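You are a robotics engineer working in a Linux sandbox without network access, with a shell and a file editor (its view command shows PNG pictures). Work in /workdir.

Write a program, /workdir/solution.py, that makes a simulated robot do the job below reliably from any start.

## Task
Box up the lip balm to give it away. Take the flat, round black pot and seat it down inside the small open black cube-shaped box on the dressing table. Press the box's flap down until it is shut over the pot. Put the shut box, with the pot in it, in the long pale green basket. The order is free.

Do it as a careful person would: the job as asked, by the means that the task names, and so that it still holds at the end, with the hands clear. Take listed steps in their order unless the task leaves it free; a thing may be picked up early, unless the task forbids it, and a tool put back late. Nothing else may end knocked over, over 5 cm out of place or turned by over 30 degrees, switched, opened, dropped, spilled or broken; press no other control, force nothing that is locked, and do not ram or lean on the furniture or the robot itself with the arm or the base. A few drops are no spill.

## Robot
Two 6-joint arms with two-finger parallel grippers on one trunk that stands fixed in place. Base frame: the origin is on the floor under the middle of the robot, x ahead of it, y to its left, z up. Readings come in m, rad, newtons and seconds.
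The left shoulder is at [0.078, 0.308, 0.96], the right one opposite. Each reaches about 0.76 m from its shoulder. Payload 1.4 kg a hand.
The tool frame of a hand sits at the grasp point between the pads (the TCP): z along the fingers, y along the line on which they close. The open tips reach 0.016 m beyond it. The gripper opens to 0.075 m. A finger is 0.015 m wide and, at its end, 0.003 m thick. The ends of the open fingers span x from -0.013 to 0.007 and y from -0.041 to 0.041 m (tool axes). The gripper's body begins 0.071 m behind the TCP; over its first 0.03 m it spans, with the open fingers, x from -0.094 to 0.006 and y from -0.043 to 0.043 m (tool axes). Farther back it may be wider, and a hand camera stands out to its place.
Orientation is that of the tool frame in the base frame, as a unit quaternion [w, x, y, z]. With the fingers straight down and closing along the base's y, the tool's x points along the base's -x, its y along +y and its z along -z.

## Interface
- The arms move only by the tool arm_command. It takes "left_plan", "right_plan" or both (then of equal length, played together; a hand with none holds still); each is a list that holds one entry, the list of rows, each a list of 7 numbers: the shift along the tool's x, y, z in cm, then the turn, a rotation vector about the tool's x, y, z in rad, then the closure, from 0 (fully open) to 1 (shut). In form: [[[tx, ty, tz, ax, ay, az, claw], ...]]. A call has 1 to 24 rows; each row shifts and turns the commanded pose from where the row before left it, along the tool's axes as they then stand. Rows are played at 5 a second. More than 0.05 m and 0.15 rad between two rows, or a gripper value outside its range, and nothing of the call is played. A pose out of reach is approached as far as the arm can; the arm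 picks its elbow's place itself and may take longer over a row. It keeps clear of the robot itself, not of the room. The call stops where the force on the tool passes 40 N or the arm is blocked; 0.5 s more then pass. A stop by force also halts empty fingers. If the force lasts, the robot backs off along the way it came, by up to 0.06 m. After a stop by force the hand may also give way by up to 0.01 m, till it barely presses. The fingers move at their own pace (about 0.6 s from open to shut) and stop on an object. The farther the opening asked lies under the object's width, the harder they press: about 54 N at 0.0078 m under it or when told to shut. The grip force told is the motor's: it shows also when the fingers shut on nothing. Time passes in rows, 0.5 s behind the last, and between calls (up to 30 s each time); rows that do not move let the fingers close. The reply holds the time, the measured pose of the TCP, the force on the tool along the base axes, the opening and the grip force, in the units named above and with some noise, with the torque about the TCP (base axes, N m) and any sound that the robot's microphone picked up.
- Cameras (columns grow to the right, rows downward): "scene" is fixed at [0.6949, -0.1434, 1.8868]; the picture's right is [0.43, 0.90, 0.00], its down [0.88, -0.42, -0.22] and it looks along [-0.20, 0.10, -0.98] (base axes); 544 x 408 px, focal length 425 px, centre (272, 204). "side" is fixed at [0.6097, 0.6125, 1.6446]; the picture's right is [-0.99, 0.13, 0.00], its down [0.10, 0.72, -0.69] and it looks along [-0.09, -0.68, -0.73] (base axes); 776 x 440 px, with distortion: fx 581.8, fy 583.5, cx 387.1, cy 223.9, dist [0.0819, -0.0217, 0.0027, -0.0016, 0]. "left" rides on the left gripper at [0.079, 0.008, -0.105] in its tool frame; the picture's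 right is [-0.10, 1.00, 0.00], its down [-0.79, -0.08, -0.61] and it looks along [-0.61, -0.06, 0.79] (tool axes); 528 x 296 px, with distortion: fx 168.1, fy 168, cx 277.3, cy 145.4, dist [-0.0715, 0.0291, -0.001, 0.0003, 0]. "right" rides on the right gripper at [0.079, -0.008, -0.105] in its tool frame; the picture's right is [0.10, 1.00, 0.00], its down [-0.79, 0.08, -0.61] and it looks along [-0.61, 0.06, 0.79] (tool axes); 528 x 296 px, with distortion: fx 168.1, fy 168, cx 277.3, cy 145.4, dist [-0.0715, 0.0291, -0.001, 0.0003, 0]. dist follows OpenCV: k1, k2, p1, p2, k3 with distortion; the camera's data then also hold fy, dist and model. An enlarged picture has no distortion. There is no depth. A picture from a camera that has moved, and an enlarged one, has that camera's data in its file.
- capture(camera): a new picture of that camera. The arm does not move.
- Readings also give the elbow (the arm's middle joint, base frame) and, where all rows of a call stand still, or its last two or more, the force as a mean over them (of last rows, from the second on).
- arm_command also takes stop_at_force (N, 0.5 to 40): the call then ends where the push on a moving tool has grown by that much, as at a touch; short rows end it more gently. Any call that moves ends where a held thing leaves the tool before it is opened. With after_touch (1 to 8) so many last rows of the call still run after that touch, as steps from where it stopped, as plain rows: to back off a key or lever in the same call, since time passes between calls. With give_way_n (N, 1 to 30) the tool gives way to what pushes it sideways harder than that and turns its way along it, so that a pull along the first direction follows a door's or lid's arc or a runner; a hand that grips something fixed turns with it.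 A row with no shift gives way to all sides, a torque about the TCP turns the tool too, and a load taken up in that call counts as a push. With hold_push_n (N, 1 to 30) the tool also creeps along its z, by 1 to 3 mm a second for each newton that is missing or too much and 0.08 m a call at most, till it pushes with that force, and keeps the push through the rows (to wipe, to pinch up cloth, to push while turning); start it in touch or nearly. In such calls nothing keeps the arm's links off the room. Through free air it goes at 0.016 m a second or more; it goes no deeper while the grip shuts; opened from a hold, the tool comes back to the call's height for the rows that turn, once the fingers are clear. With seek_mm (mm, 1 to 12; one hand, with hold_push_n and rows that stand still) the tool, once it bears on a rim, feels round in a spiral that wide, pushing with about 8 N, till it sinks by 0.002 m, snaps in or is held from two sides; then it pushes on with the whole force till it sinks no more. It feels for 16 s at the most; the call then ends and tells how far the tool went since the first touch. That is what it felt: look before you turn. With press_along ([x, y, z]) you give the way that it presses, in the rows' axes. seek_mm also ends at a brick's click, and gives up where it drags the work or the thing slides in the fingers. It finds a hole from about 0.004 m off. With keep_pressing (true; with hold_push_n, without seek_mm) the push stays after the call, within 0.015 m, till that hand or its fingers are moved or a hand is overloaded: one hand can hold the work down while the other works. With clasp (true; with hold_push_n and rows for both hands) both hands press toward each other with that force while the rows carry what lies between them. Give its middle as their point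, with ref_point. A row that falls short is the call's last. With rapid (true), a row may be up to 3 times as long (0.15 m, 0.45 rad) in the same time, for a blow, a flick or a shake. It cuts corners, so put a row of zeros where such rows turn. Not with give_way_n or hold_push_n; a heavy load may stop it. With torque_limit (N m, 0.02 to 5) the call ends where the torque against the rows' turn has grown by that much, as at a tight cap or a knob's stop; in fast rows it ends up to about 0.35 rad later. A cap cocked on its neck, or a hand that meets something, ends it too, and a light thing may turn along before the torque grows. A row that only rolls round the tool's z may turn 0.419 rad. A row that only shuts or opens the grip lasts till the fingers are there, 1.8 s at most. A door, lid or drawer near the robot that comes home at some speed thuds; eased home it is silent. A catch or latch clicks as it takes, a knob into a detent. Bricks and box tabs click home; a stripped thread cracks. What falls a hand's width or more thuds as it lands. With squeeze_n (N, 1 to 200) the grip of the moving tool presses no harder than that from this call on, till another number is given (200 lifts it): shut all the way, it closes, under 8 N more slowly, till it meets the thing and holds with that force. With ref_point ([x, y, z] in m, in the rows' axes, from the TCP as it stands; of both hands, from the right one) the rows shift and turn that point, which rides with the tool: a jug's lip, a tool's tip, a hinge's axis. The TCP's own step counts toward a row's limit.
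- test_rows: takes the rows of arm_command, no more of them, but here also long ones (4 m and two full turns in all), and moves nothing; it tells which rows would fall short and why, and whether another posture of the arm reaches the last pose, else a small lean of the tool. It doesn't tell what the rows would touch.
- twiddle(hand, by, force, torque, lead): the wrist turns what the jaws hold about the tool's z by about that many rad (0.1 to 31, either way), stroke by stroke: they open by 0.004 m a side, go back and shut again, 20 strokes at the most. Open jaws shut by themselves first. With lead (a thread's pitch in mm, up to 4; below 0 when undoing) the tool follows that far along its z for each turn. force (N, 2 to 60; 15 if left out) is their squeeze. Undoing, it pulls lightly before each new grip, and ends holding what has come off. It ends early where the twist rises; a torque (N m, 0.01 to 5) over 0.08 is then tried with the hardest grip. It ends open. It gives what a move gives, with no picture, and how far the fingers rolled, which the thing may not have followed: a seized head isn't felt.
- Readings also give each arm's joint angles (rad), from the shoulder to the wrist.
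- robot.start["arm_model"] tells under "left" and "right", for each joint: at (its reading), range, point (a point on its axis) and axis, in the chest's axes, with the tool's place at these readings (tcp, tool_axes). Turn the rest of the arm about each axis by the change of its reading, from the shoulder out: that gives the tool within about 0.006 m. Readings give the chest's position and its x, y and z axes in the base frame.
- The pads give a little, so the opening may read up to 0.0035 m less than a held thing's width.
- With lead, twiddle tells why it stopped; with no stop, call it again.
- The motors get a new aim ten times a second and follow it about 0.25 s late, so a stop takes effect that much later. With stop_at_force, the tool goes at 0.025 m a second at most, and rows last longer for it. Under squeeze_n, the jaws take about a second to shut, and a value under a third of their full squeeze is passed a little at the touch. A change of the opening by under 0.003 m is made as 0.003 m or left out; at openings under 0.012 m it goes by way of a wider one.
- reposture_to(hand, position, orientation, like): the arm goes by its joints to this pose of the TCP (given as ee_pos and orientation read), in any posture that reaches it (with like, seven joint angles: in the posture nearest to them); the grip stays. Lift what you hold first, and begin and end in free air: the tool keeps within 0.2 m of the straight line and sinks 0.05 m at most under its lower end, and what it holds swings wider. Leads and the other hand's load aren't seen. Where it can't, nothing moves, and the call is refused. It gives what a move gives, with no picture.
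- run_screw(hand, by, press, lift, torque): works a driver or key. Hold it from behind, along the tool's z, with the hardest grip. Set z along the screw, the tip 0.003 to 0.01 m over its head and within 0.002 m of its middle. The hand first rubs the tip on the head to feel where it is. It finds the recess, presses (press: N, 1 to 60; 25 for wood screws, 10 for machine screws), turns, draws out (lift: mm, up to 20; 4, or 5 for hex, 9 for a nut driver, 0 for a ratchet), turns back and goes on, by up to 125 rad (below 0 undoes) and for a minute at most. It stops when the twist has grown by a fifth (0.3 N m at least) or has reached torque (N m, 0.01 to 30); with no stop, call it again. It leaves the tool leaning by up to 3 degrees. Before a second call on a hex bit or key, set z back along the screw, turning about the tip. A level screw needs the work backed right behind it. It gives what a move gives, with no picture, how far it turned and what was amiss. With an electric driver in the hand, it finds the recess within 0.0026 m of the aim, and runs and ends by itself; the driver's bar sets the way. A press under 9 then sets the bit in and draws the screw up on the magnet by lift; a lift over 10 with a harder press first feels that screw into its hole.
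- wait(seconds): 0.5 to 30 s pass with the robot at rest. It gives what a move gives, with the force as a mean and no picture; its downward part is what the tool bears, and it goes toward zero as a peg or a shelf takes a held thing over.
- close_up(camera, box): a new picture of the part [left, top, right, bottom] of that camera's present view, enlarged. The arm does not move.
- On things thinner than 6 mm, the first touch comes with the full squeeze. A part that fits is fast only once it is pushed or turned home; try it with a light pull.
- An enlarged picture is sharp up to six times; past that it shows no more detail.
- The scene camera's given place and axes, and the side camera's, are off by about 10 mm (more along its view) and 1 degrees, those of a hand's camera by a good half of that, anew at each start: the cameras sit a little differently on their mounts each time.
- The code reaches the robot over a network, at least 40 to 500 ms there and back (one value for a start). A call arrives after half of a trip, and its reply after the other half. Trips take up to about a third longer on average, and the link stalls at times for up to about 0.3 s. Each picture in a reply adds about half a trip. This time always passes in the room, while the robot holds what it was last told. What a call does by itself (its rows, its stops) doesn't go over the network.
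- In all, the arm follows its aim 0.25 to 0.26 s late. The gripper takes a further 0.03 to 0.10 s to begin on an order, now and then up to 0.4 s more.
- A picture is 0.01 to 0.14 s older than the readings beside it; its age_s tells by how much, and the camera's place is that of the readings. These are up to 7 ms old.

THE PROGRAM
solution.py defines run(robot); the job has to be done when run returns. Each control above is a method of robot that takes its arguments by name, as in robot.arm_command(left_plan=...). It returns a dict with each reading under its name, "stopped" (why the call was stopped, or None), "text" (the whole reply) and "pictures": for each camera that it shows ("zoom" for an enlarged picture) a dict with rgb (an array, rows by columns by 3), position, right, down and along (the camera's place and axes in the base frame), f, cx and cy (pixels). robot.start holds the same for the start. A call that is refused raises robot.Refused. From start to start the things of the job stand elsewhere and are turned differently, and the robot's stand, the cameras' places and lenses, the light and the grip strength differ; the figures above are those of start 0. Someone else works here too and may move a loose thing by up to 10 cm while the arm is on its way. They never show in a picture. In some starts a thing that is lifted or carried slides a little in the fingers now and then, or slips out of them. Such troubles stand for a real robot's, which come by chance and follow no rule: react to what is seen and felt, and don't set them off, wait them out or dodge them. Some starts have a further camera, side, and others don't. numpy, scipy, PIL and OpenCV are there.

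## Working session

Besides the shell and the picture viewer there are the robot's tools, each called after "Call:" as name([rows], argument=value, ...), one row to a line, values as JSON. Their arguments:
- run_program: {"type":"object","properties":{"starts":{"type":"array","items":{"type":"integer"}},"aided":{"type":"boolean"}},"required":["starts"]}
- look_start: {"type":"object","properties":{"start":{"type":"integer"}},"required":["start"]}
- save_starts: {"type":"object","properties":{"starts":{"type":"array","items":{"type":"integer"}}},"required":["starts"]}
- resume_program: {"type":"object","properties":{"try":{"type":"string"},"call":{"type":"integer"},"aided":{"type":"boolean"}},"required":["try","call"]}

Start 0 reads:
t: 0.0
left_ee_pos: [0.2841, 0.4273, 0.9779]
left_orientation: [-0.004, 0.0, 1.0, 0.004]
left_contact_force: [0.3, 0.0, -1.0]
left_moment: [0.03, 0.0, 0.0]
left_grip_width: 0.0751
left_finger_force: 0.1
left_joint angles: [-0.436, 0.098, 0.0, 1.733, 1.316, 1.581, -0.438]
left_elbow: [0.1009, 0.3189, 1.223]
right_ee_pos: [0.2885, -0.168, 0.9817]
right_orientation: [0.0, 0.0, 1.0, 0.004]
right_contact_force: [-0.6, -0.6, 0.3]
right_moment: [0.01, 0.03, 0.0]
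right_grip_width: 0.0751
right_finger_force: 0.1
right_joint angles: [0.449, 0.113, 0.0, 1.698, 1.326, 1.566, 0.449]
right_elbow: [0.1049, -0.2781, 1.2221]
chest position: [-0.0001, 0.0001, 0.96]
chest axes: [[1.0, -0.0002, 0.0], [0.0002, 1.0, 0.0], [0.0, 0.0, 1.0]]
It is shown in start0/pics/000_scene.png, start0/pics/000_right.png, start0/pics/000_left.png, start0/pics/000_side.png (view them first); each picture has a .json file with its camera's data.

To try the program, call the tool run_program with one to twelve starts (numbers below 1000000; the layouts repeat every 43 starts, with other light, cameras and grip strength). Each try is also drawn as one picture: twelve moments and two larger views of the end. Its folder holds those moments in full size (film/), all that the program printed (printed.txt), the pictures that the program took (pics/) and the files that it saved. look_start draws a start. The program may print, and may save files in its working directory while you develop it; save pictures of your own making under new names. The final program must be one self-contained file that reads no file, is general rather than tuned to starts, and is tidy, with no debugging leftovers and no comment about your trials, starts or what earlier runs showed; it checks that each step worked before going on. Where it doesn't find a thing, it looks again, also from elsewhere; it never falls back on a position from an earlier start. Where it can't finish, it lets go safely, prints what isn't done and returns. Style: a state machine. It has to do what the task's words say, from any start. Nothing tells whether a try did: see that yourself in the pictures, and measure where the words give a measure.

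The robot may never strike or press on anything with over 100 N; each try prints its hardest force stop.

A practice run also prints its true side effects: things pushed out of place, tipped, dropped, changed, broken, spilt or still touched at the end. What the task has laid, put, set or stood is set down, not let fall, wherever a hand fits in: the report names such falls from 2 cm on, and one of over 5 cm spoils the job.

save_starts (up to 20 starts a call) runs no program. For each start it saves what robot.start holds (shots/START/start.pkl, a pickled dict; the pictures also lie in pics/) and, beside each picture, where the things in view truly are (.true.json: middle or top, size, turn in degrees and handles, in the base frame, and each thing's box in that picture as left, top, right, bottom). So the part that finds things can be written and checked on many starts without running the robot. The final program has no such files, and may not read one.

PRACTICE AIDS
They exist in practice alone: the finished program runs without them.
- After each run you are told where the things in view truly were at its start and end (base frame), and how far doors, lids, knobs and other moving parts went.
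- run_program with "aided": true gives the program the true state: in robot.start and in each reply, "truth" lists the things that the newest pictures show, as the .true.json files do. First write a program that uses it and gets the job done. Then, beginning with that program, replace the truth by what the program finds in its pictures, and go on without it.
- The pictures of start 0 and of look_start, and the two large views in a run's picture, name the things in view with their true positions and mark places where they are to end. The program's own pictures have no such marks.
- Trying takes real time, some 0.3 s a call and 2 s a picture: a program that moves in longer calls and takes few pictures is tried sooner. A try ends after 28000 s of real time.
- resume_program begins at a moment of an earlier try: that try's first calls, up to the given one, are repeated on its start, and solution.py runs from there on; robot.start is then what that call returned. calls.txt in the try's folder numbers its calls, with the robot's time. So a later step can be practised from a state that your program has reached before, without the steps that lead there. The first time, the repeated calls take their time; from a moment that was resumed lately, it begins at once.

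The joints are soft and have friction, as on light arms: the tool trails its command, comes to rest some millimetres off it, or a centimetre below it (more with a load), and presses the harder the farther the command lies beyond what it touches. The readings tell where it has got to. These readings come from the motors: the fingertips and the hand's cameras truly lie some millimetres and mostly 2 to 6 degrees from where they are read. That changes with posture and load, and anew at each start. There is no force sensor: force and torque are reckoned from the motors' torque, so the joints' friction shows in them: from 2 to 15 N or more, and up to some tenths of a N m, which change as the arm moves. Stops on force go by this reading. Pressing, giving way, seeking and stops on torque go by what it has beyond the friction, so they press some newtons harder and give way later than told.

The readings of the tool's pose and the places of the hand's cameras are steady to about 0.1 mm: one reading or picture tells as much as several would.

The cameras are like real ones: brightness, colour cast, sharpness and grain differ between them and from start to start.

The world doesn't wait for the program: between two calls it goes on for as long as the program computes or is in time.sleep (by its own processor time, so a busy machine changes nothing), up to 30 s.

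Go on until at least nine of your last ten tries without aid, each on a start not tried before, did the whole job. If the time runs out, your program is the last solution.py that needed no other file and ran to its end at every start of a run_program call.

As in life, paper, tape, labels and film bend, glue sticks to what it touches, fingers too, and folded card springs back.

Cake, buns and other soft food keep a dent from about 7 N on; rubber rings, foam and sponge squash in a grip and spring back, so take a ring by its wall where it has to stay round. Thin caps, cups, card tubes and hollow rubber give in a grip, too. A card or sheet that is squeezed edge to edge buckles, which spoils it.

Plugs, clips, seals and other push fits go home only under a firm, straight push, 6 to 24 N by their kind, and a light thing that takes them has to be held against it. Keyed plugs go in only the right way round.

```bash
cd /workdir; ls -laR . | head -50; cat start0/pics/*.json; nproc; python3 -c "import numpy, scipy, cv2, PIL; print(numpy.__version__, scipy.__version__, cv2.__version__, PIL.__version__)"; python3 --version; pip list 2>/dev/null
```

```text
.:
total 16
drwxr-xr-x  4 agent agent 4096 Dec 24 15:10 .
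drwxr-xr-x 22 root  root  4096 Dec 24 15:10 ..
drwxr-xr-x  2 agent agent 4096 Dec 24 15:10 pics
drwxr-xr-x  3 agent agent 4096 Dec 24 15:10 start0

./pics:
total 8
drwxr-xr-x 2 agent agent 4096 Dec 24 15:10 .
drwxr-xr-x 4 agent agent 4096 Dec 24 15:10 ..

./start0:
total 12
drwxr-xr-x 3 agent agent 4096 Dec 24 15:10 .
drwxr-xr-x 4 agent agent 4096 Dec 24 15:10 ..
drwxr-xr-x 2 agent agent 4096 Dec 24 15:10 pics

./start0/pics:
total 1408
drwxr-xr-x 2 agent agent   4096 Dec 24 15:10 .
drwxr-xr-x 3 agent agent   4096 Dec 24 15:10 ..
-rw-r--r-- 1 agent agent    276 Jan  1  1970 000_left.json
-rw-r--r-- 1 agent agent 262267 Jan  1  1970 000_left.png
-rw-r--r-- 1 agent agent    277 Jan  1  1970 000_right.json
-rw-r--r-- 1 agent agent 231845 Jan  1  1970 000_right.png
-rw-r--r-- 1 agent agent    197 Jan  1  1970 000_scene.json
-rw-r--r-- 1 agent agent 411871 Jan  1  1970 000_scene.png
-rw-r--r-- 1 agent agent    275 Jan  1  1970 000_side.json
-rw-r--r-- 1 agent agent 502577 Jan  1  1970 000_side.png
{"position": [0.2063, 0.4348, 1.0832], "right": [0.0979, 0.9951, 0.0066], "down": [0.7913, -0.0819, 0.606], "along": [0.6035, -0.0541, -0.7955], "f": 168.1, "cx": 277.3, "cy": 145.4, "fy": 168.0, "dist": [-0.0715, 0.0291, -0.001, 0.0003, 0], "model": "radial", "age_s": 0.038}{"position": [0.2092, -0.1761, 1.0866], "right": [-0.0972, 0.9952, 0.0047], "down": [0.7859, 0.0738, 0.6139], "along": [0.6107, 0.0634, -0.7893], "f": 168.1, "cx": 277.3, "cy": 145.4, "fy": 168.0, "dist": [-0.0715, 0.0291, -0.001, 0.0003, 0], "model": "radial", "age_s": 0.016}{"position": [0.6949, -0.1434, 1.8868], "right": [0.435, 0.9004, 0.0], "down": [0.8782, -0.4242, -0.2209], "along": [-0.1989, 0.0961, -0.9753], "f": 424.9, "cx": 272.0, "cy": 204.0, "age_s": 0.038}{"position": [0.6097, 0.6125, 1.6446], "right":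 [-0.991, 0.1336, 0.0], "down": [0.097, 0.7197, -0.6874], "along": [-0.0919, -0.6813, -0.7262], "f": 581.8, "cx": 387.1, "cy": 223.9, "fy": 583.5, "dist": [0.0819, -0.0217, 0.0027, -0.0016, 0], "model": "radial", "age_s": 0.038}2
2.3.5 1.16.1 4.12.0 12.3.0
Python 3.13.15
```

View /workdir/start0/pics/000_scene.png

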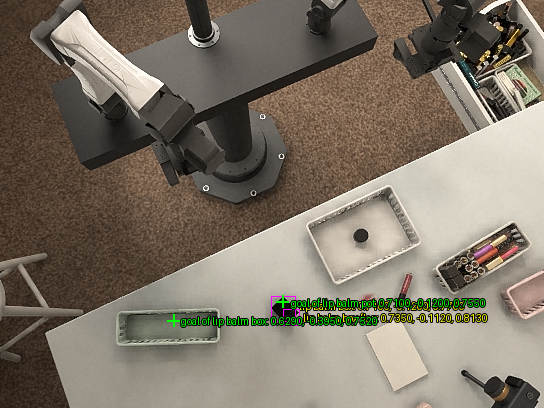

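View /workdir/start0/pics/000_side.png

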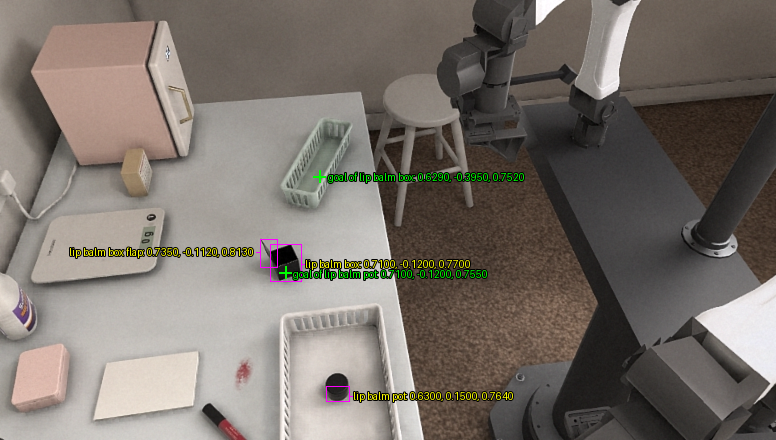

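View /workdir/start0/pics/000_left.png

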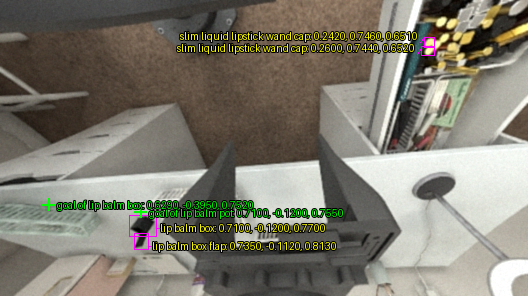

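View /workdir/start0/pics/000_right.png

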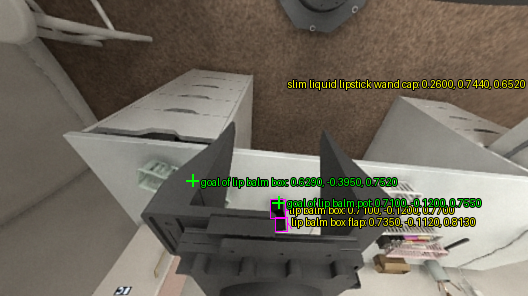

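Call:
save_starts(starts=[0,1,2,3,4,5,6,7,8,9,10,11,12,13,14,15,16,17,18,19])

```text
shots/0: start.pkl, pics/000_scene.true.json, pics/000_right.true.json, pics/000_left.true.json, pics/000_side.true.json
shots/1: start.pkl, pics/000_scene.true.json, pics/000_right.true.json, pics/000_left.true.json, pics/000_side.true.json
shots/2: start.pkl, pics/000_scene.true.json, pics/000_right.true.json, pics/000_left.true.json, pics/000_side.true.json
shots/3: start.pkl, pics/000_scene.true.json, pics/000_right.true.json, pics/000_left.true.json, pics/000_side.true.json
shots/4: start.pkl, pics/000_scene.true.json, pics/000_right.true.json, pics/000_left.true.json, pics/000_side.true.json
shots/5: start.pkl, pics/000_scene.true.json, pics/000_right.true.json, pics/000_left.true.json, pics/000_side.true.json
shots/6: start.pkl, pics/000_scene.true.json, pics/000_right.true.json, pics/000_left.true.json, pics/000_side.true.json
shots/7: start.pkl, pics/000_scene.true.json, pics/000_right.true.json, pics/000_left.true.json, pics/000_side.true.json
shots/8: start.pkl, pics/000_scene.true.json, pics/000_right.true.json, pics/000_left.true.json, pics/000_side.true.json
shots/9: start.pkl, pics/000_scene.true.json, pics/000_right.true.json, pics/000_left.true.json, pics/000_side.true.json
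shots/10: start.pkl, pics/000_scene.true.json, pics/000_right.true.json, pics/000_left.true.json, pics/000_side.true.json
shots/11: start.pkl, pics/000_scene.true.json, pics/000_right.true.json, pics/000_left.true.json, pics/000_side.true.json
shots/12: start.pkl, pics/000_scene.true.json, pics/000_right.true.json, pics/000_left.true.json, pics/000_side.true.json
shots/13: start.pkl, pics/000_scene.true.json, pics/000_right.true.json, pics/000_left.true.json, pics/000_side.true.json
shots/14: start.pkl, pics/000_scene.true.json, pics/000_right.true.json, pics/000_left.true.json, pics/000_side.true.json
shots/15: start.pkl, pics/000_scene.true.json, pics/000_right.true.json, pics/000_left.true.json, pics/000_side.true.json
shots/16: start.pkl, pics/000_scene.true.json, pics/000_right.true.json, pics/000_left.true.json, pics/000_side.true.json
shots/17: start.pkl, pics/000_scene.true.json, pics/000_right.true.json, pics/000_left.true.json, pics/000_side.true.json
shots/18: start.pkl, pics/000_scene.true.json, pics/000_right.true.json, pics/000_left.true.json, pics/000_side.true.json
shots/19: start.pkl, pics/000_scene.true.json, pics/000_right.true.json, pics/000_left.true.json, pics/000_side.true.json
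```

```bash
cd /workdir; ls -R shots | head -40; for f in shots/0/pics/*.true.json; do echo $f; cat $f; echo; done
```

```text
shots:
0
1
10
11
12
13
14
15
16
17
18
19
2
3
4
5
6
7
8
9

shots/0:
pics
start.pkl

shots/0/pics:
000_left.json
000_left.png
000_left.true.json
000_right.json
000_right.png
000_right.true.json
000_scene.json
000_scene.png
000_scene.true.json
000_side.json
000_side.png
000_side.true.json

shots/0/pics/000_left.true.json
{"time_s": 0.0, "things": [{"name": "lip balm pot", "centre": [0.63, 0.15, 0.764], "size": [0.037, 0.037, 0.023], "yaw": -90.0, "tilt": 0, "foot_top_z": [0.752, 0.775]}, {"name": "lip balm box", "centre": [0.71, -0.12, 0.77], "size": [0.043, 0.043, 0.04], "yaw": -72.0, "tilt": 0, "foot_top_z": [0.75, 0.79], "box": [129, 215, 156, 236]}, {"name": "lip balm box flap", "centre": [0.735, -0.112, 0.813], "handles": [[0.741, -0.11, 0.834]], "moves": "turns", "axis": [-0.3, 0.95, 0.0], "pivot": [0.73, -0.114, 0.792], "now": 105.0, "shut_open": [0.0, 170.0], "box": [134, 233, 148, 249]}, {"name": "give away basket", "top": [0.629, -0.395, 0.752], "size": [0.233, 0.061], "yaw": 66.0}, {"name": "slim liquid lipstick wand cap", "centre": [0.26, 0.744, 0.652], "size": [0.014, 0.014, 0.1], "yaw": -9.0, "tilt": 8, "foot_top_z": [0.601, 0.703], "box": [421, 46, 434, 55]}, {"name": "slim liquid lipstick wand cap", "centre": [0.242, 0.746, 0.651], "size": [0.014, 0.014, 0.1], "yaw": 17.0, "tilt": 15, "foot_top_z": [0.601, 0.702], "box": [424, 37, 434, 47]}]}
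shots/0/pics/000_right.true.json
{"time_s": 0.0, "things": [{"name": "lip balm pot", "centre": [0.63, 0.15, 0.764], "size": [0.037, 0.037, 0.023], "yaw": -90.0, "tilt": 0, "foot_top_z": [0.752, 0.775]}, {"name": "lip balm box", "centre": [0.71, -0.12, 0.77], "size": [0.043, 0.043, 0.04], "yaw": -72.0, "tilt": 0, "foot_top_z": [0.75, 0.79], "box": [270, 199, 285, 218]}, {"name": "lip balm box flap", "centre": [0.735, -0.112, 0.813], "handles": [[0.741, -0.11, 0.834]], "moves": "turns", "axis": [-0.3, 0.95, 0.0], "pivot": [0.73, -0.114, 0.792], "now": 105.0, "shut_open": [0.0, 170.0], "box": [275, 217, 287, 231]}, {"name": "give away basket", "top": [0.629, -0.395, 0.752], "size": [0.233, 0.061], "yaw": 66.0}, {"name": "slim liquid lipstick wand cap", "centre": [0.26, 0.744, 0.652], "size": [0.014, 0.014, 0.1], "yaw": -9.0, "tilt": 8, "foot_top_z": [0.601, 0.703], "box": [779, 78, 823, 91]}, {"name": "slim liquid lipstick wand cap", "centre": [0.242, 0.746, 0.651], "size": [0.014, 0.014, 0.1], "yaw": 17.0, "tilt": 15, "foot_top_z": [0.601, 0.702]}]}
shots/0/pics/000_scene.true.json
{"time_s": 0.0, "things": [{"name": "lip balm pot", "centre": [0.63, 0.15, 0.764], "size": [0.037, 0.037, 0.023], "yaw": -90.0, "tilt": 0, "foot_top_z": [0.752, 0.775]}, {"name": "lip balm box", "centre": [0.71, -0.12, 0.77], "size": [0.043, 0.043, 0.04], "yaw": -72.0, "tilt": 0, "foot_top_z": [0.75, 0.79], "box": [271, 296, 295, 321]}, {"name": "lip balm box flap", "centre": [0.735, -0.112, 0.813], "handles": [[0.741, -0.11, 0.834]], "moves": "turns", "axis": [-0.3, 0.95, 0.0], "pivot": [0.73, -0.114, 0.792], "now": 105.0, "shut_open": [0.0, 170.0], "box": [283, 309, 299, 325]}, {"name": "give away basket", "top": [0.629, -0.395, 0.752], "size": [0.233, 0.061], "yaw": 66.0}, {"name": "slim liquid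 lipstick wand cap", "centre": [0.26, 0.744, 0.652], "size": [0.014, 0.014, 0.1], "yaw": -9.0, "tilt": 8, "foot_top_z": [0.601, 0.703]}, {"name": "slim liquid lipstick wand cap", "centre": [0.242, 0.746, 0.651], "size": [0.014, 0.014, 0.1], "yaw": 17.0, "tilt": 15, "foot_top_z": [0.601, 0.702]}]}
shots/0/pics/000_side.true.json
{"time_s": 0.0, "things": [{"name": "lip balm pot", "centre": [0.63, 0.15, 0.764], "size": [0.037, 0.037, 0.023], "yaw": -90.0, "tilt": 0, "foot_top_z": [0.752, 0.775], "box": [326, 386, 349, 401]}, {"name": "lip balm box", "centre": [0.71, -0.12, 0.77], "size": [0.043, 0.043, 0.04], "yaw": -72.0, "tilt": 0, "foot_top_z": [0.75, 0.79], "box": [270, 244, 301, 281]}, {"name": "lip balm box flap", "centre": [0.735, -0.112, 0.813], "handles": [[0.741, -0.11, 0.834]], "moves": "turns", "axis": [-0.3, 0.95, 0.0], "pivot": [0.73, -0.114, 0.792], "now": 105.0, "shut_open": [0.0, 170.0], "box": [260, 239, 277, 267]}, {"name": "give away basket", "top": [0.629, -0.395, 0.752], "size": [0.233, 0.061], "yaw": 66.0}, {"name": "slim liquid lipstick wand cap", "centre": [0.26, 0.744, 0.652], "size": [0.014, 0.014, 0.1], "yaw": -9.0, "tilt": 8, "foot_top_z": [0.601, 0.703]}, {"name": "slim liquid lipstick wand cap", "centre": [0.242, 0.746, 0.651], "size": [0.014, 0.014, 0.1], "yaw": 17.0, "tilt": 15, "foot_top_z": [0.601, 0.702]}]}
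```

Call:
save_starts(starts=[20,21,22,23,24,25,26,27,28,29,30,31])

```text
shots/20: start.pkl, pics/000_scene.true.json, pics/000_right.true.json, pics/000_left.true.json, pics/000_side.true.json
shots/21: start.pkl, pics/000_scene.true.json, pics/000_right.true.json, pics/000_left.true.json, pics/000_side.true.json
shots/22: start.pkl, pics/000_scene.true.json, pics/000_right.true.json, pics/000_left.true.json, pics/000_side.true.json
shots/23: start.pkl, pics/000_scene.true.json, pics/000_right.true.json, pics/000_left.true.json, pics/000_side.true.json
shots/24: start.pkl, pics/000_scene.true.json, pics/000_right.true.json, pics/000_left.true.json, pics/000_side.true.json
shots/25: start.pkl, pics/000_scene.true.json, pics/000_right.true.json, pics/000_left.true.json, pics/000_side.true.json
shots/26: start.pkl, pics/000_scene.true.json, pics/000_right.true.json, pics/000_left.true.json, pics/000_side.true.json
shots/27: start.pkl, pics/000_scene.true.json, pics/000_right.true.json, pics/000_left.true.json, pics/000_side.true.json
shots/28: start.pkl, pics/000_scene.true.json, pics/000_right.true.json, pics/000_left.true.json, pics/000_side.true.json
shots/29: start.pkl, pics/000_scene.true.json, pics/000_right.true.json, pics/000_left.true.json, pics/000_side.true.json
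shots/30: start.pkl, pics/000_scene.true.json, pics/000_right.true.json, pics/000_left.true.json, pics/000_side.true.json
shots/31: start.pkl, pics/000_scene.true.json, pics/000_right.true.json, pics/000_left.true.json, pics/000_side.true.json
```

```bash
cd /workdir; cat > dump.py <<'E'
import pickle, json, numpy as np, glob, sys
d=pickle.load(open('shots/0/start.pkl','rb'))
for k,v in d.items():
    if k=='pictures':
        for c,p in v.items(): print(c,{a:(b if a!='rgb' else b.shape) for a,b in p.items()})
    else: print(k,v)
for s in sorted(int(p.split('/')[1]) for p in glob.glob('shots/*')):
    t=json.load(open(f'shots/{s}/pics/000_scene.true.json'))['things']
    d=pickle.load(open(f'shots/{s}/start.pkl','rb'))
    T={x['name']:x for x in t}
    p=T.get('lip balm pot');b=T.get('lip balm box');f=T.get('lip balm box flap');g=T.get('give away basket')
    print(s,list(d['pictures']),'pot',p and (p['centre'],p['size']),'box',b and (b['centre'],b['size'],b['yaw']),'flap',f and f['now'],'bask',g and (g['top'],g['size'],g['yaw']))
E
python3 dump.py
```

```text
stopped None
text t: 0.0
left_ee_pos: [0.2841, 0.4273, 0.9779]
left_orientation: [-0.004, 0.0, 1.0, 0.004]
left_contact_force: [0.3, 0.0, -1.0]
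left_moment: [0.03, 0.0, 0.0]
left_grip_width: 0.0751
left_finger_force: 0.1
left_joint angles: [-0.436, 0.098, 0.0, 1.733, 1.316, 1.581, -0.438]
left_elbow: [0.1009, 0.3189, 1.223]
right_ee_pos: [0.2885, -0.168, 0.9817]
right_orientation: [0.0, 0.0, 1.0, 0.004]
right_contact_force: [-0.6, -0.6, 0.3]
right_moment: [0.01, 0.03, 0.0]
right_grip_width: 0.0751
right_finger_force: 0.1
right_joint angles: [0.449, 0.113, 0.0, 1.698, 1.326, 1.566, 0.449]
right_elbow: [0.1049, -0.2781, 1.2221]
chest position: [-0.0001, 0.0001, 0.96]
chest axes: [[1.0, -0.0002, 0.0], [0.0002, 1.0, 0.0], [0.0, 0.0, 1.0]]
t 0.0
left_ee_pos [0.2841, 0.4273, 0.9779]
left_orientation [-0.004, 0.0, 1.0, 0.004]
left_contact_force [0.3, 0.0, -1.0]
left_moment [0.03, 0.0, 0.0]
left_grip_width 0.0751
left_finger_force 0.1
left_joint angles [-0.436, 0.098, 0.0, 1.733, 1.316, 1.581, -0.438]
left_elbow [0.1009, 0.3189, 1.223]
right_ee_pos [0.2885, -0.168, 0.9817]
right_orientation [0.0, 0.0, 1.0, 0.004]
right_contact_force [-0.6, -0.6, 0.3]
right_moment [0.01, 0.03, 0.0]
right_grip_width 0.0751
right_finger_force 0.1
right_joint angles [0.449, 0.113, 0.0, 1.698, 1.326, 1.566, 0.449]
right_elbow [0.1049, -0.2781, 1.2221]
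chest position [-0.0001, 0.0001, 0.96]
chest axes [[1.0, -0.0002, 0.0], [0.0002, 1.0, 0.0], [0.0, 0.0, 1.0]]
scene {'position': array([ 0.6949, -0.1434,  1.8868]), 'right': array([0.435 , 0.9004, 0.    ]), 'down': array([ 0.8782, -0.4242, -0.2209]), 'along': array([-0.1989,  0.0961, -0.9753]), 'f': 424.9, 'cx': 272.0, 'cy': 204.0, 'age_s': 0.038, 'rgb': (408, 544, 3)}
right {'position': array([ 0.2092, -0.1761,  1.0866]), 'right': array([-0.0972,  0.9952,  0.0047]), 'down': array([0.7859, 0.0738, 0.6139]), 'along': array([ 0.6107,  0.0634, -0.7893]), 'f': 168.1, 'cx': 277.3, 'cy': 145.4, 'fy': 168.0, 'dist': array([-0.0715,  0.0291, -0.001 ,  0.0003,  0.    ]), 'model': 'radial', 'age_s': 0.016, 'rgb': (296, 528, 3)}
left {'position': array([0.2063, 0.4348, 1.0832]), 'right': array([0.0979, 0.9951, 0.0066]), 'down': array([ 0.7913, -0.0819,  0.606 ]), 'along': array([ 0.6035, -0.0541, -0.7955]), 'f': 168.1, 'cx': 277.3, 'cy': 145.4, 'fy': 168.0, 'dist': array([-0.0715,  0.0291, -0.001 ,  0.0003,  0.    ]), 'model': 'radial', 'age_s': 0.038, 'rgb': (296, 528, 3)}
side {'position': array([0.6097, 0.6125, 1.6446]), 'right': array([-0.991 ,  0.1336,  0.    ]), 'down': array([ 0.097 ,  0.7197, -0.6874]), 'along': array([-0.0919, -0.6813, -0.7262]), 'f': 581.8, 'cx': 387.1, 'cy': 223.9, 'fy': 583.5, 'dist': array([ 0.0819, -0.0217,  0.0027, -0.0016,  0.    ]), 'model': 'radial', 'age_s': 0.038, 'rgb': (440, 776, 3)}
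arm_model {'left': {'at': [-0.4372, 0.09704, 0.0, 1.73329, 1.31528, 1.58197, -0.43755], 'range': [[-2.58309, 3.01942], [-1.53589, 2.05949], [0.0, 0.0], [0.03491, 3.05433], [-1.53589, 1.53589], [0.03491, 3.10669], [-2.05949, 2.05949]], 'point': [[0.06, 0.3, -0.0409], [0.0781, 0.3084, 0.0], [0.0781, 0.3084, 0.0], [0.1013, 0.3193, 0.2628], [0.3298, 0.426, 0.2579], [0.3653, 0.4427, 0.1837], [0.3292, 0.4262, 0.1486]], 'axis': [[0.0, 0.0, -1.0], [-0.4233, 0.906, 0.0], [0.0, 0.0, 0.0], [-0.4233, 0.906, 0.0], [-0.4233, 0.906, 0.0], [0.906, 0.4233, -0.004], [0.0083, -0.0084, 0.9999]], 'slides': [False, False, False, False, False, False, False], 'tcp': [0.2841, 0.4274, 0.018], 'tool_axes': [[-1.0, 0.0005, 0.0083], [0.0005, 1.0, 0.0084], [-0.0083, 0.0084, -0.9999]]}, 'right': {'at': [0.44872, 0.1131, 0.0, 1.6989, 1.32628, 1.56539, 0.44872], 'range': [[-2.58309, 3.01942], [-1.53589, 2.05949], [0.0, 0.0], [0.03491, 3.05433], [-1.53589, 1.53589], [0.03491, 3.10669], [-2.05949, 2.05949]], 'point': [[0.06, -0.3, -0.0409], [0.078, -0.2913, 0.0], [0.078, -0.2913, 0.0], [0.1048, -0.2784, 0.2623], [0.3321, -0.169, 0.2621], [0.3679, -0.1518, 0.1882], [0.3324, -0.1687, 0.1528]], 'axis': [[0.0, 0.0, 1.0], [-0.4338, 0.901, 0.0], [0.0, 0.0, 0.0], [-0.4338, 0.901, 0.0], [-0.4338, 0.901, 0.0], [-0.901, -0.4338, -0.0032], [0.0006, 0.0062, -1.0]], 'slides': [False, False, False, False, False, False, False], 'tcp': [0.2884, -0.1679, 0.0217], 'tool_axes': [[-1.0, 0.0001, -0.0006], [0.0001, 1.0, 0.0062], [0.0006, 0.0062, -1.0]]}}
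0 ['scene', 'right', 'left', 'side'] pot ([0.63, 0.15, 0.764], [0.037, 0.037, 0.023]) box ([0.71, -0.12, 0.77], [0.043, 0.043, 0.04], -72.0) flap 105.0 bask ([0.629, -0.395, 0.752], [0.233, 0.061], 66.0)
1 ['scene', 'right', 'left', 'side'] pot ([0.68, 0.15, 0.764], [0.037, 0.037, 0.023]) box ([0.698, -0.189, 0.77], [0.043, 0.043, 0.04], -15.0) flap 105.0 bask ([0.671, -0.408, 0.752], [0.233, 0.061], 7.0)Traceback (most recent call last):
  File "/workdir/dump.py", line 12, in <module>
    print(s,list(d['pictures']),'pot',p and (p['centre'],p['size']),'box',b and (b['centre'],b['size'],b['yaw']),'flap',f and f['now'],'bask',g and (g['top'],g['size'],g['yaw']))
                                                                                                                                                     ~^^^^^^^
KeyError: 'top'
```

```bash
cd /workdir; cat > dump.py <<'E'
import pickle, json, numpy as np, glob, sys
for s in sorted(int(p.split('/')[1]) for p in glob.glob('shots/*')):
    t=json.load(open(f'shots/{s}/pics/000_scene.true.json'))['things']
    d=pickle.load(open(f'shots/{s}/start.pkl','rb'))
    T={x['name']:x for x in t}
    p=T.get('lip balm pot');b=T.get('lip balm box');f=T.get('lip balm box flap');g=T.get('give away basket')
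    print(s,len(d['pictures']),'pot',p and (p['centre']),'box',b and (b['centre'],b['yaw']),'flap',f and f['now'],'bask',g and {k:v for k,v in g.items() if k not in('name','box')}, np.round(d['pictures']['scene']['position'],2), [n for n in T if 'lip balm' not in n and 'give' not in n and 'slim' not in n])
E
python3 dump.py
cat > mont.py <<'E'
import sys, pickle
from PIL import Image, ImageDraw
cam=sys.argv[1]; ss=[int(a) for a in sys.argv[3:]]
ims=[]
for s in ss:
    d=pickle.load(open(f'shots/{s}/start.pkl','rb'))
    im=Image.fromarray(d['pictures'][cam]['rgb']); ImageDraw.Draw(im).text((3,3),str(s),fill=(255,255,0)); ims.append(im)
w=max(i.width for i in ims);h=max(i.height for i in ims)
n=3 if cam=='scene' else 2
M=Image.new('RGB',(w*n,h*((len(ims)+n-1)//n)))
for i,im in enumerate(ims): M.paste(im,(w*(i%n),h*(i//n)))
M.save(sys.argv[2])
E
mkdir -p v; python3 mont.py scene v/a.png 0 1 2 3 4 5 6 7 8;  python3 mont.py scene v/b.png 9 10 11 12 13 14 15 16 17
```

```text
0 4 pot [0.63, 0.15, 0.764] box ([0.71, -0.12, 0.77], -72.0) flap 105.0 bask {'top': [0.629, -0.395, 0.752], 'size': [0.233, 0.061], 'yaw': 66.0} [ 0.69 -0.14  1.89] []
1 4 pot [0.68, 0.15, 0.764] box ([0.698, -0.189, 0.77], -15.0) flap 105.0 bask {'top': [0.671, -0.408, 0.752], 'size': [0.233, 0.061], 'yaw': 7.0} [0.15 0.02 1.82] []
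2 4 pot [0.58, 0.2, 0.764] box ([0.671, -0.015, 0.77], 89.0) flap 105.0 bask {'centre': [0.59, -0.161, 0.778], 'size': [0.255, 0.083, 0.056], 'yaw': 164.0, 'tilt': 0, 'foot_top_z': [0.75, 0.806], 'handles': [[0.71, -0.195, 0.804], [0.47, -0.127, 0.804]]} [0.24 0.14 1.79] []
3 4 pot [0.63, 0.2, 0.764] box ([0.589, 0.0, 0.77], -32.0) flap 105.0 bask {'top': [0.636, -0.353, 0.752], 'size': [0.233, 0.061], 'yaw': -97.0} [ 0.53 -0.09  1.9 ] []
4 4 pot [0.63, 0.25, 0.764] box ([0.557, 0.004, 0.77], -114.0) flap 105.0 bask {'centre': [0.714, -0.15, 0.778], 'size': [0.255, 0.083, 0.056], 'yaw': 131.0, 'tilt': 0, 'foot_top_z': [0.75, 0.806], 'handles': [[0.795, -0.244, 0.804], [0.632, -0.056, 0.804]]} [ 0.76 -0.19  1.79] []
5 4 pot [0.63, 0.2, 0.764] box ([0.69, -0.082, 0.77], -6.0) flap 105.0 bask {'centre': [0.642, -0.265, 0.778], 'size': [0.255, 0.083, 0.056], 'yaw': 12.0, 'tilt': 0, 'foot_top_z': [0.75, 0.806], 'handles': [[0.52, -0.291, 0.804], [0.764, -0.24, 0.804]]} [0.59 0.01 1.86] []
6 4 pot [0.68, 0.25, 0.764] box ([0.591, 0.067, 0.77], 95.0) flap 105.0 bask {'top': [0.773, -0.202, 0.752], 'size': [0.233, 0.061], 'yaw': 173.0} [ 0.3  -0.11  1.82] []
7 4 pot [0.63, 0.25, 0.764] box ([0.577, -0.031, 0.77], 159.0) flap 105.0 bask {'top': [0.676, -0.291, 0.752], 'size': [0.233, 0.061], 'yaw': -162.0} [ 0.73 -0.02  1.87] []
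8 4 pot [0.63, 0.25, 0.764] box ([0.648, -0.042, 0.77], 31.0) flap 105.0 bask {'centre': [0.589, -0.322, 0.778], 'size': [0.255, 0.083, 0.056], 'yaw': 85.0, 'tilt': 0, 'foot_top_z': [0.75, 0.806], 'handles': [[0.579, -0.446, 0.804], [0.599, -0.198, 0.804]]} [ 0.13 -0.02  1.82] []
9 4 pot [0.63, 0.2, 0.764] box ([0.666, -0.059, 0.77], -98.0) flap 105.0 bask {'top': [0.665, -0.327, 0.752], 'size': [0.233, 0.061], 'yaw': 148.0} [ 0.41 -0.01  1.89] []
10 4 pot [0.58, 0.2, 0.764] box ([0.605, -0.037, 0.77], 86.0) flap 105.0 bask {'top': [0.658, -0.215, 0.752], 'size': [0.233, 0.061], 'yaw': 155.0} [ 0.79 -0.02  1.82] []
11 4 pot [0.63, 0.2, 0.764] box ([0.541, 0.032, 0.77], 22.0) flap 105.0 bask {'top': [0.732, -0.147, 0.752], 'size': [0.233, 0.061], 'yaw': -166.0} [0.72 0.14 1.84] []
12 4 pot [0.58, 0.2, 0.764] box ([0.524, -0.109, 0.77], -140.0) flap 105.0 bask {'centre': [0.648, -0.121, 0.778], 'size': [0.255, 0.083, 0.056], 'yaw': 74.0, 'tilt': 0, 'foot_top_z': [0.75, 0.806], 'handles': [[0.614, -0.241, 0.804], [0.681, -0.001, 0.804]]} [ 0.47 -0.03  1.81] ['balm pot lid', 'keep basket']
13 4 pot [0.63, 0.2, 0.764] box ([0.554, 0.003, 0.77], -51.0) flap 105.0 bask {'centre': [0.573, -0.212, 0.778], 'size': [0.255, 0.083, 0.056], 'yaw': 94.0, 'tilt': 0, 'foot_top_z': [0.75, 0.806], 'handles': [[0.583, -0.336, 0.804], [0.563, -0.088, 0.804]]} [0.54 0.1  1.83] []
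14 4 pot [0.63, 0.25, 0.764] box ([0.625, 0.05, 0.77], -45.0) flap 105.0 bask {'top': [0.684, -0.161, 0.752], 'size': [0.233, 0.061], 'yaw': -173.0} [0.39 0.06 1.84] []
15 4 pot [0.58, 0.2, 0.764] box ([0.627, -0.034, 0.77], 75.0) flap 105.0 bask {'centre': [0.555, -0.277, 0.778], 'size': [0.255, 0.083, 0.056], 'yaw': -37.0, 'tilt': 0, 'foot_top_z': [0.75, 0.806], 'handles': [[0.455, -0.203, 0.804], [0.655, -0.351, 0.804]]} [0.6  0.04 1.86] []
16 4 pot [0.63, 0.2, 0.764] box ([0.564, -0.079, 0.77], 60.0) flap 105.0 bask {'centre': [0.716, -0.226, 0.778], 'size': [0.255, 0.083, 0.056], 'yaw': -111.0, 'tilt': 0, 'foot_top_z': [0.75, 0.806], 'handles': [[0.76, -0.11, 0.804], [0.672, -0.343, 0.804]]} [0.49 0.36 1.83] []
17 4 pot [0.58, 0.2, 0.764] box ([0.493, -0.085, 0.77], -74.0) flap 105.0 bask {'centre': [0.676, -0.145, 0.778], 'size': [0.255, 0.083, 0.056], 'yaw': 43.0, 'tilt': 0, 'foot_top_z': [0.75, 0.806], 'handles': [[0.585, -0.23, 0.804], [0.767, -0.06, 0.804]]} [0.18 0.13 1.79] ['balm pot lid', 'keep basket']
18 4 pot [0.68, 0.2, 0.764] box ([0.763, -0.089, 0.77], -72.0) flap 105.0 bask {'top': [0.738, -0.276, 0.752], 'size': [0.233, 0.061], 'yaw': -151.0} [0.24 0.04 1.84] []
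19 4 pot [0.58, 0.2, 0.764] box ([0.675, 0.012, 0.77], 27.0) flap 105.0 bask {'centre': [0.597, -0.207, 0.778], 'size': [0.255, 0.083, 0.056], 'yaw': -155.0, 'tilt': 0, 'foot_top_z': [0.75, 0.806], 'handles': [[0.71, -0.155, 0.804], [0.484, -0.259, 0.804]]} [0.67 0.17 1.82] []
20 4 pot [0.58, 0.25, 0.764] box ([0.666, 0.024, 0.77], -153.0) flap 105.0 bask {'top': [0.673, -0.106, 0.752], 'size': [0.233, 0.061], 'yaw': 178.0} [0.27 0.33 1.77] []
21 4 pot [0.68, 0.2, 0.764] box ([0.637, -0.116, 0.77], 108.0) flap 105.0 bask {'top': [0.798, -0.186, 0.752], 'size': [0.233, 0.061], 'yaw': 94.0} [ 0.28 -0.04  1.82] []
22 4 pot [0.68, 0.15, 0.764] box ([0.642, -0.063, 0.77], 117.0) flap 105.0 bask {'centre': [0.649, -0.355, 0.778], 'size': [0.255, 0.083, 0.056], 'yaw': 92.0, 'tilt': 0, 'foot_top_z': [0.75, 0.806], 'handles': [[0.653, -0.48, 0.804], [0.645, -0.231, 0.804]]} [ 0.39 -0.16  1.88] ['lip palette box']
23 4 pot [0.68, 0.2, 0.764] box ([0.646, -0.113, 0.77], 60.0) flap 105.0 bask {'top': [0.82, -0.22, 0.752], 'size': [0.233, 0.061], 'yaw': 135.0} [0.41 0.18 1.87] []
24 4 pot [0.68, 0.15, 0.764] box ([0.66, -0.064, 0.77], -155.0) flap 105.0 bask {'top': [0.758, -0.336, 0.752], 'size': [0.233, 0.061], 'yaw': 41.0} [ 0.65 -0.07  1.93] ['lip palette box', 'short liquid lipstick wand cap']
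25 4 pot [0.68, 0.15, 0.764] box ([0.623, -0.072, 0.77], -76.0) flap 105.0 bask {'top': [0.739, -0.401, 0.752], 'size': [0.233, 0.061], 'yaw': -42.0} [ 0.47 -0.11  1.94] ['lip palette box']
26 4 pot [0.58, 0.25, 0.764] box ([0.548, 0.002, 0.77], -163.0) flap 105.0 bask {'centre': [0.677, -0.222, 0.778], 'size': [0.255, 0.083, 0.056], 'yaw': -56.0, 'tilt': 0, 'foot_top_z': [0.75, 0.806], 'handles': [[0.608, -0.118, 0.804], [0.746, -0.326, 0.804]]} [ 0.58 -0.12  1.86] ['balm pot lid', 'keep basket']
27 4 pot [0.68, 0.2, 0.764] box ([0.705, -0.043, 0.77], 113.0) flap 105.0 bask {'top': [0.659, -0.271, 0.752], 'size': [0.233, 0.061], 'yaw': 179.0} [0.4  0.28 1.83] []
28 4 pot [0.58, 0.25, 0.764] box ([0.69, -0.042, 0.77], -24.0) flap 105.0 bask {'centre': [0.59, -0.206, 0.778], 'size': [0.255, 0.083, 0.056], 'yaw': -1.0, 'tilt': 0, 'foot_top_z': [0.75, 0.806], 'handles': [[0.465, -0.203, 0.804], [0.714, -0.209, 0.804]]} [0.2  0.45 2.09] ['balm pot lid', 'keep basket']
29 4 pot [0.58, 0.2, 0.764] box ([0.643, -0.083, 0.77], -19.0) flap 105.0 bask {'centre': [0.62, -0.303, 0.778], 'size': [0.255, 0.083, 0.056], 'yaw': -42.0, 'tilt': 0, 'foot_top_z': [0.75, 0.806], 'handles': [[0.528, -0.219, 0.804], [0.712, -0.387, 0.804]]} [0.84 0.16 2.18] ['balm pot lid', 'keep basket']
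30 4 pot [0.58, 0.2, 0.764] box ([0.578, -0.008, 0.77], 95.0) flap 105.0 bask {'centre': [0.584, -0.176, 0.778], 'size': [0.255, 0.083, 0.056], 'yaw': 97.0, 'tilt': 0, 'foot_top_z': [0.75, 0.806], 'handles': [[0.598, -0.3, 0.804], [0.57, -0.052, 0.804]]} [0.28 0.08 1.81] []
31 4 pot [0.63, 0.2, 0.764] box ([0.6, 0.003, 0.77], 38.0) flap 105.0 bask {'top': [0.736, -0.198, 0.752], 'size': [0.233, 0.061], 'yaw': -39.0} [ 0.33 -0.19  1.82] []
```

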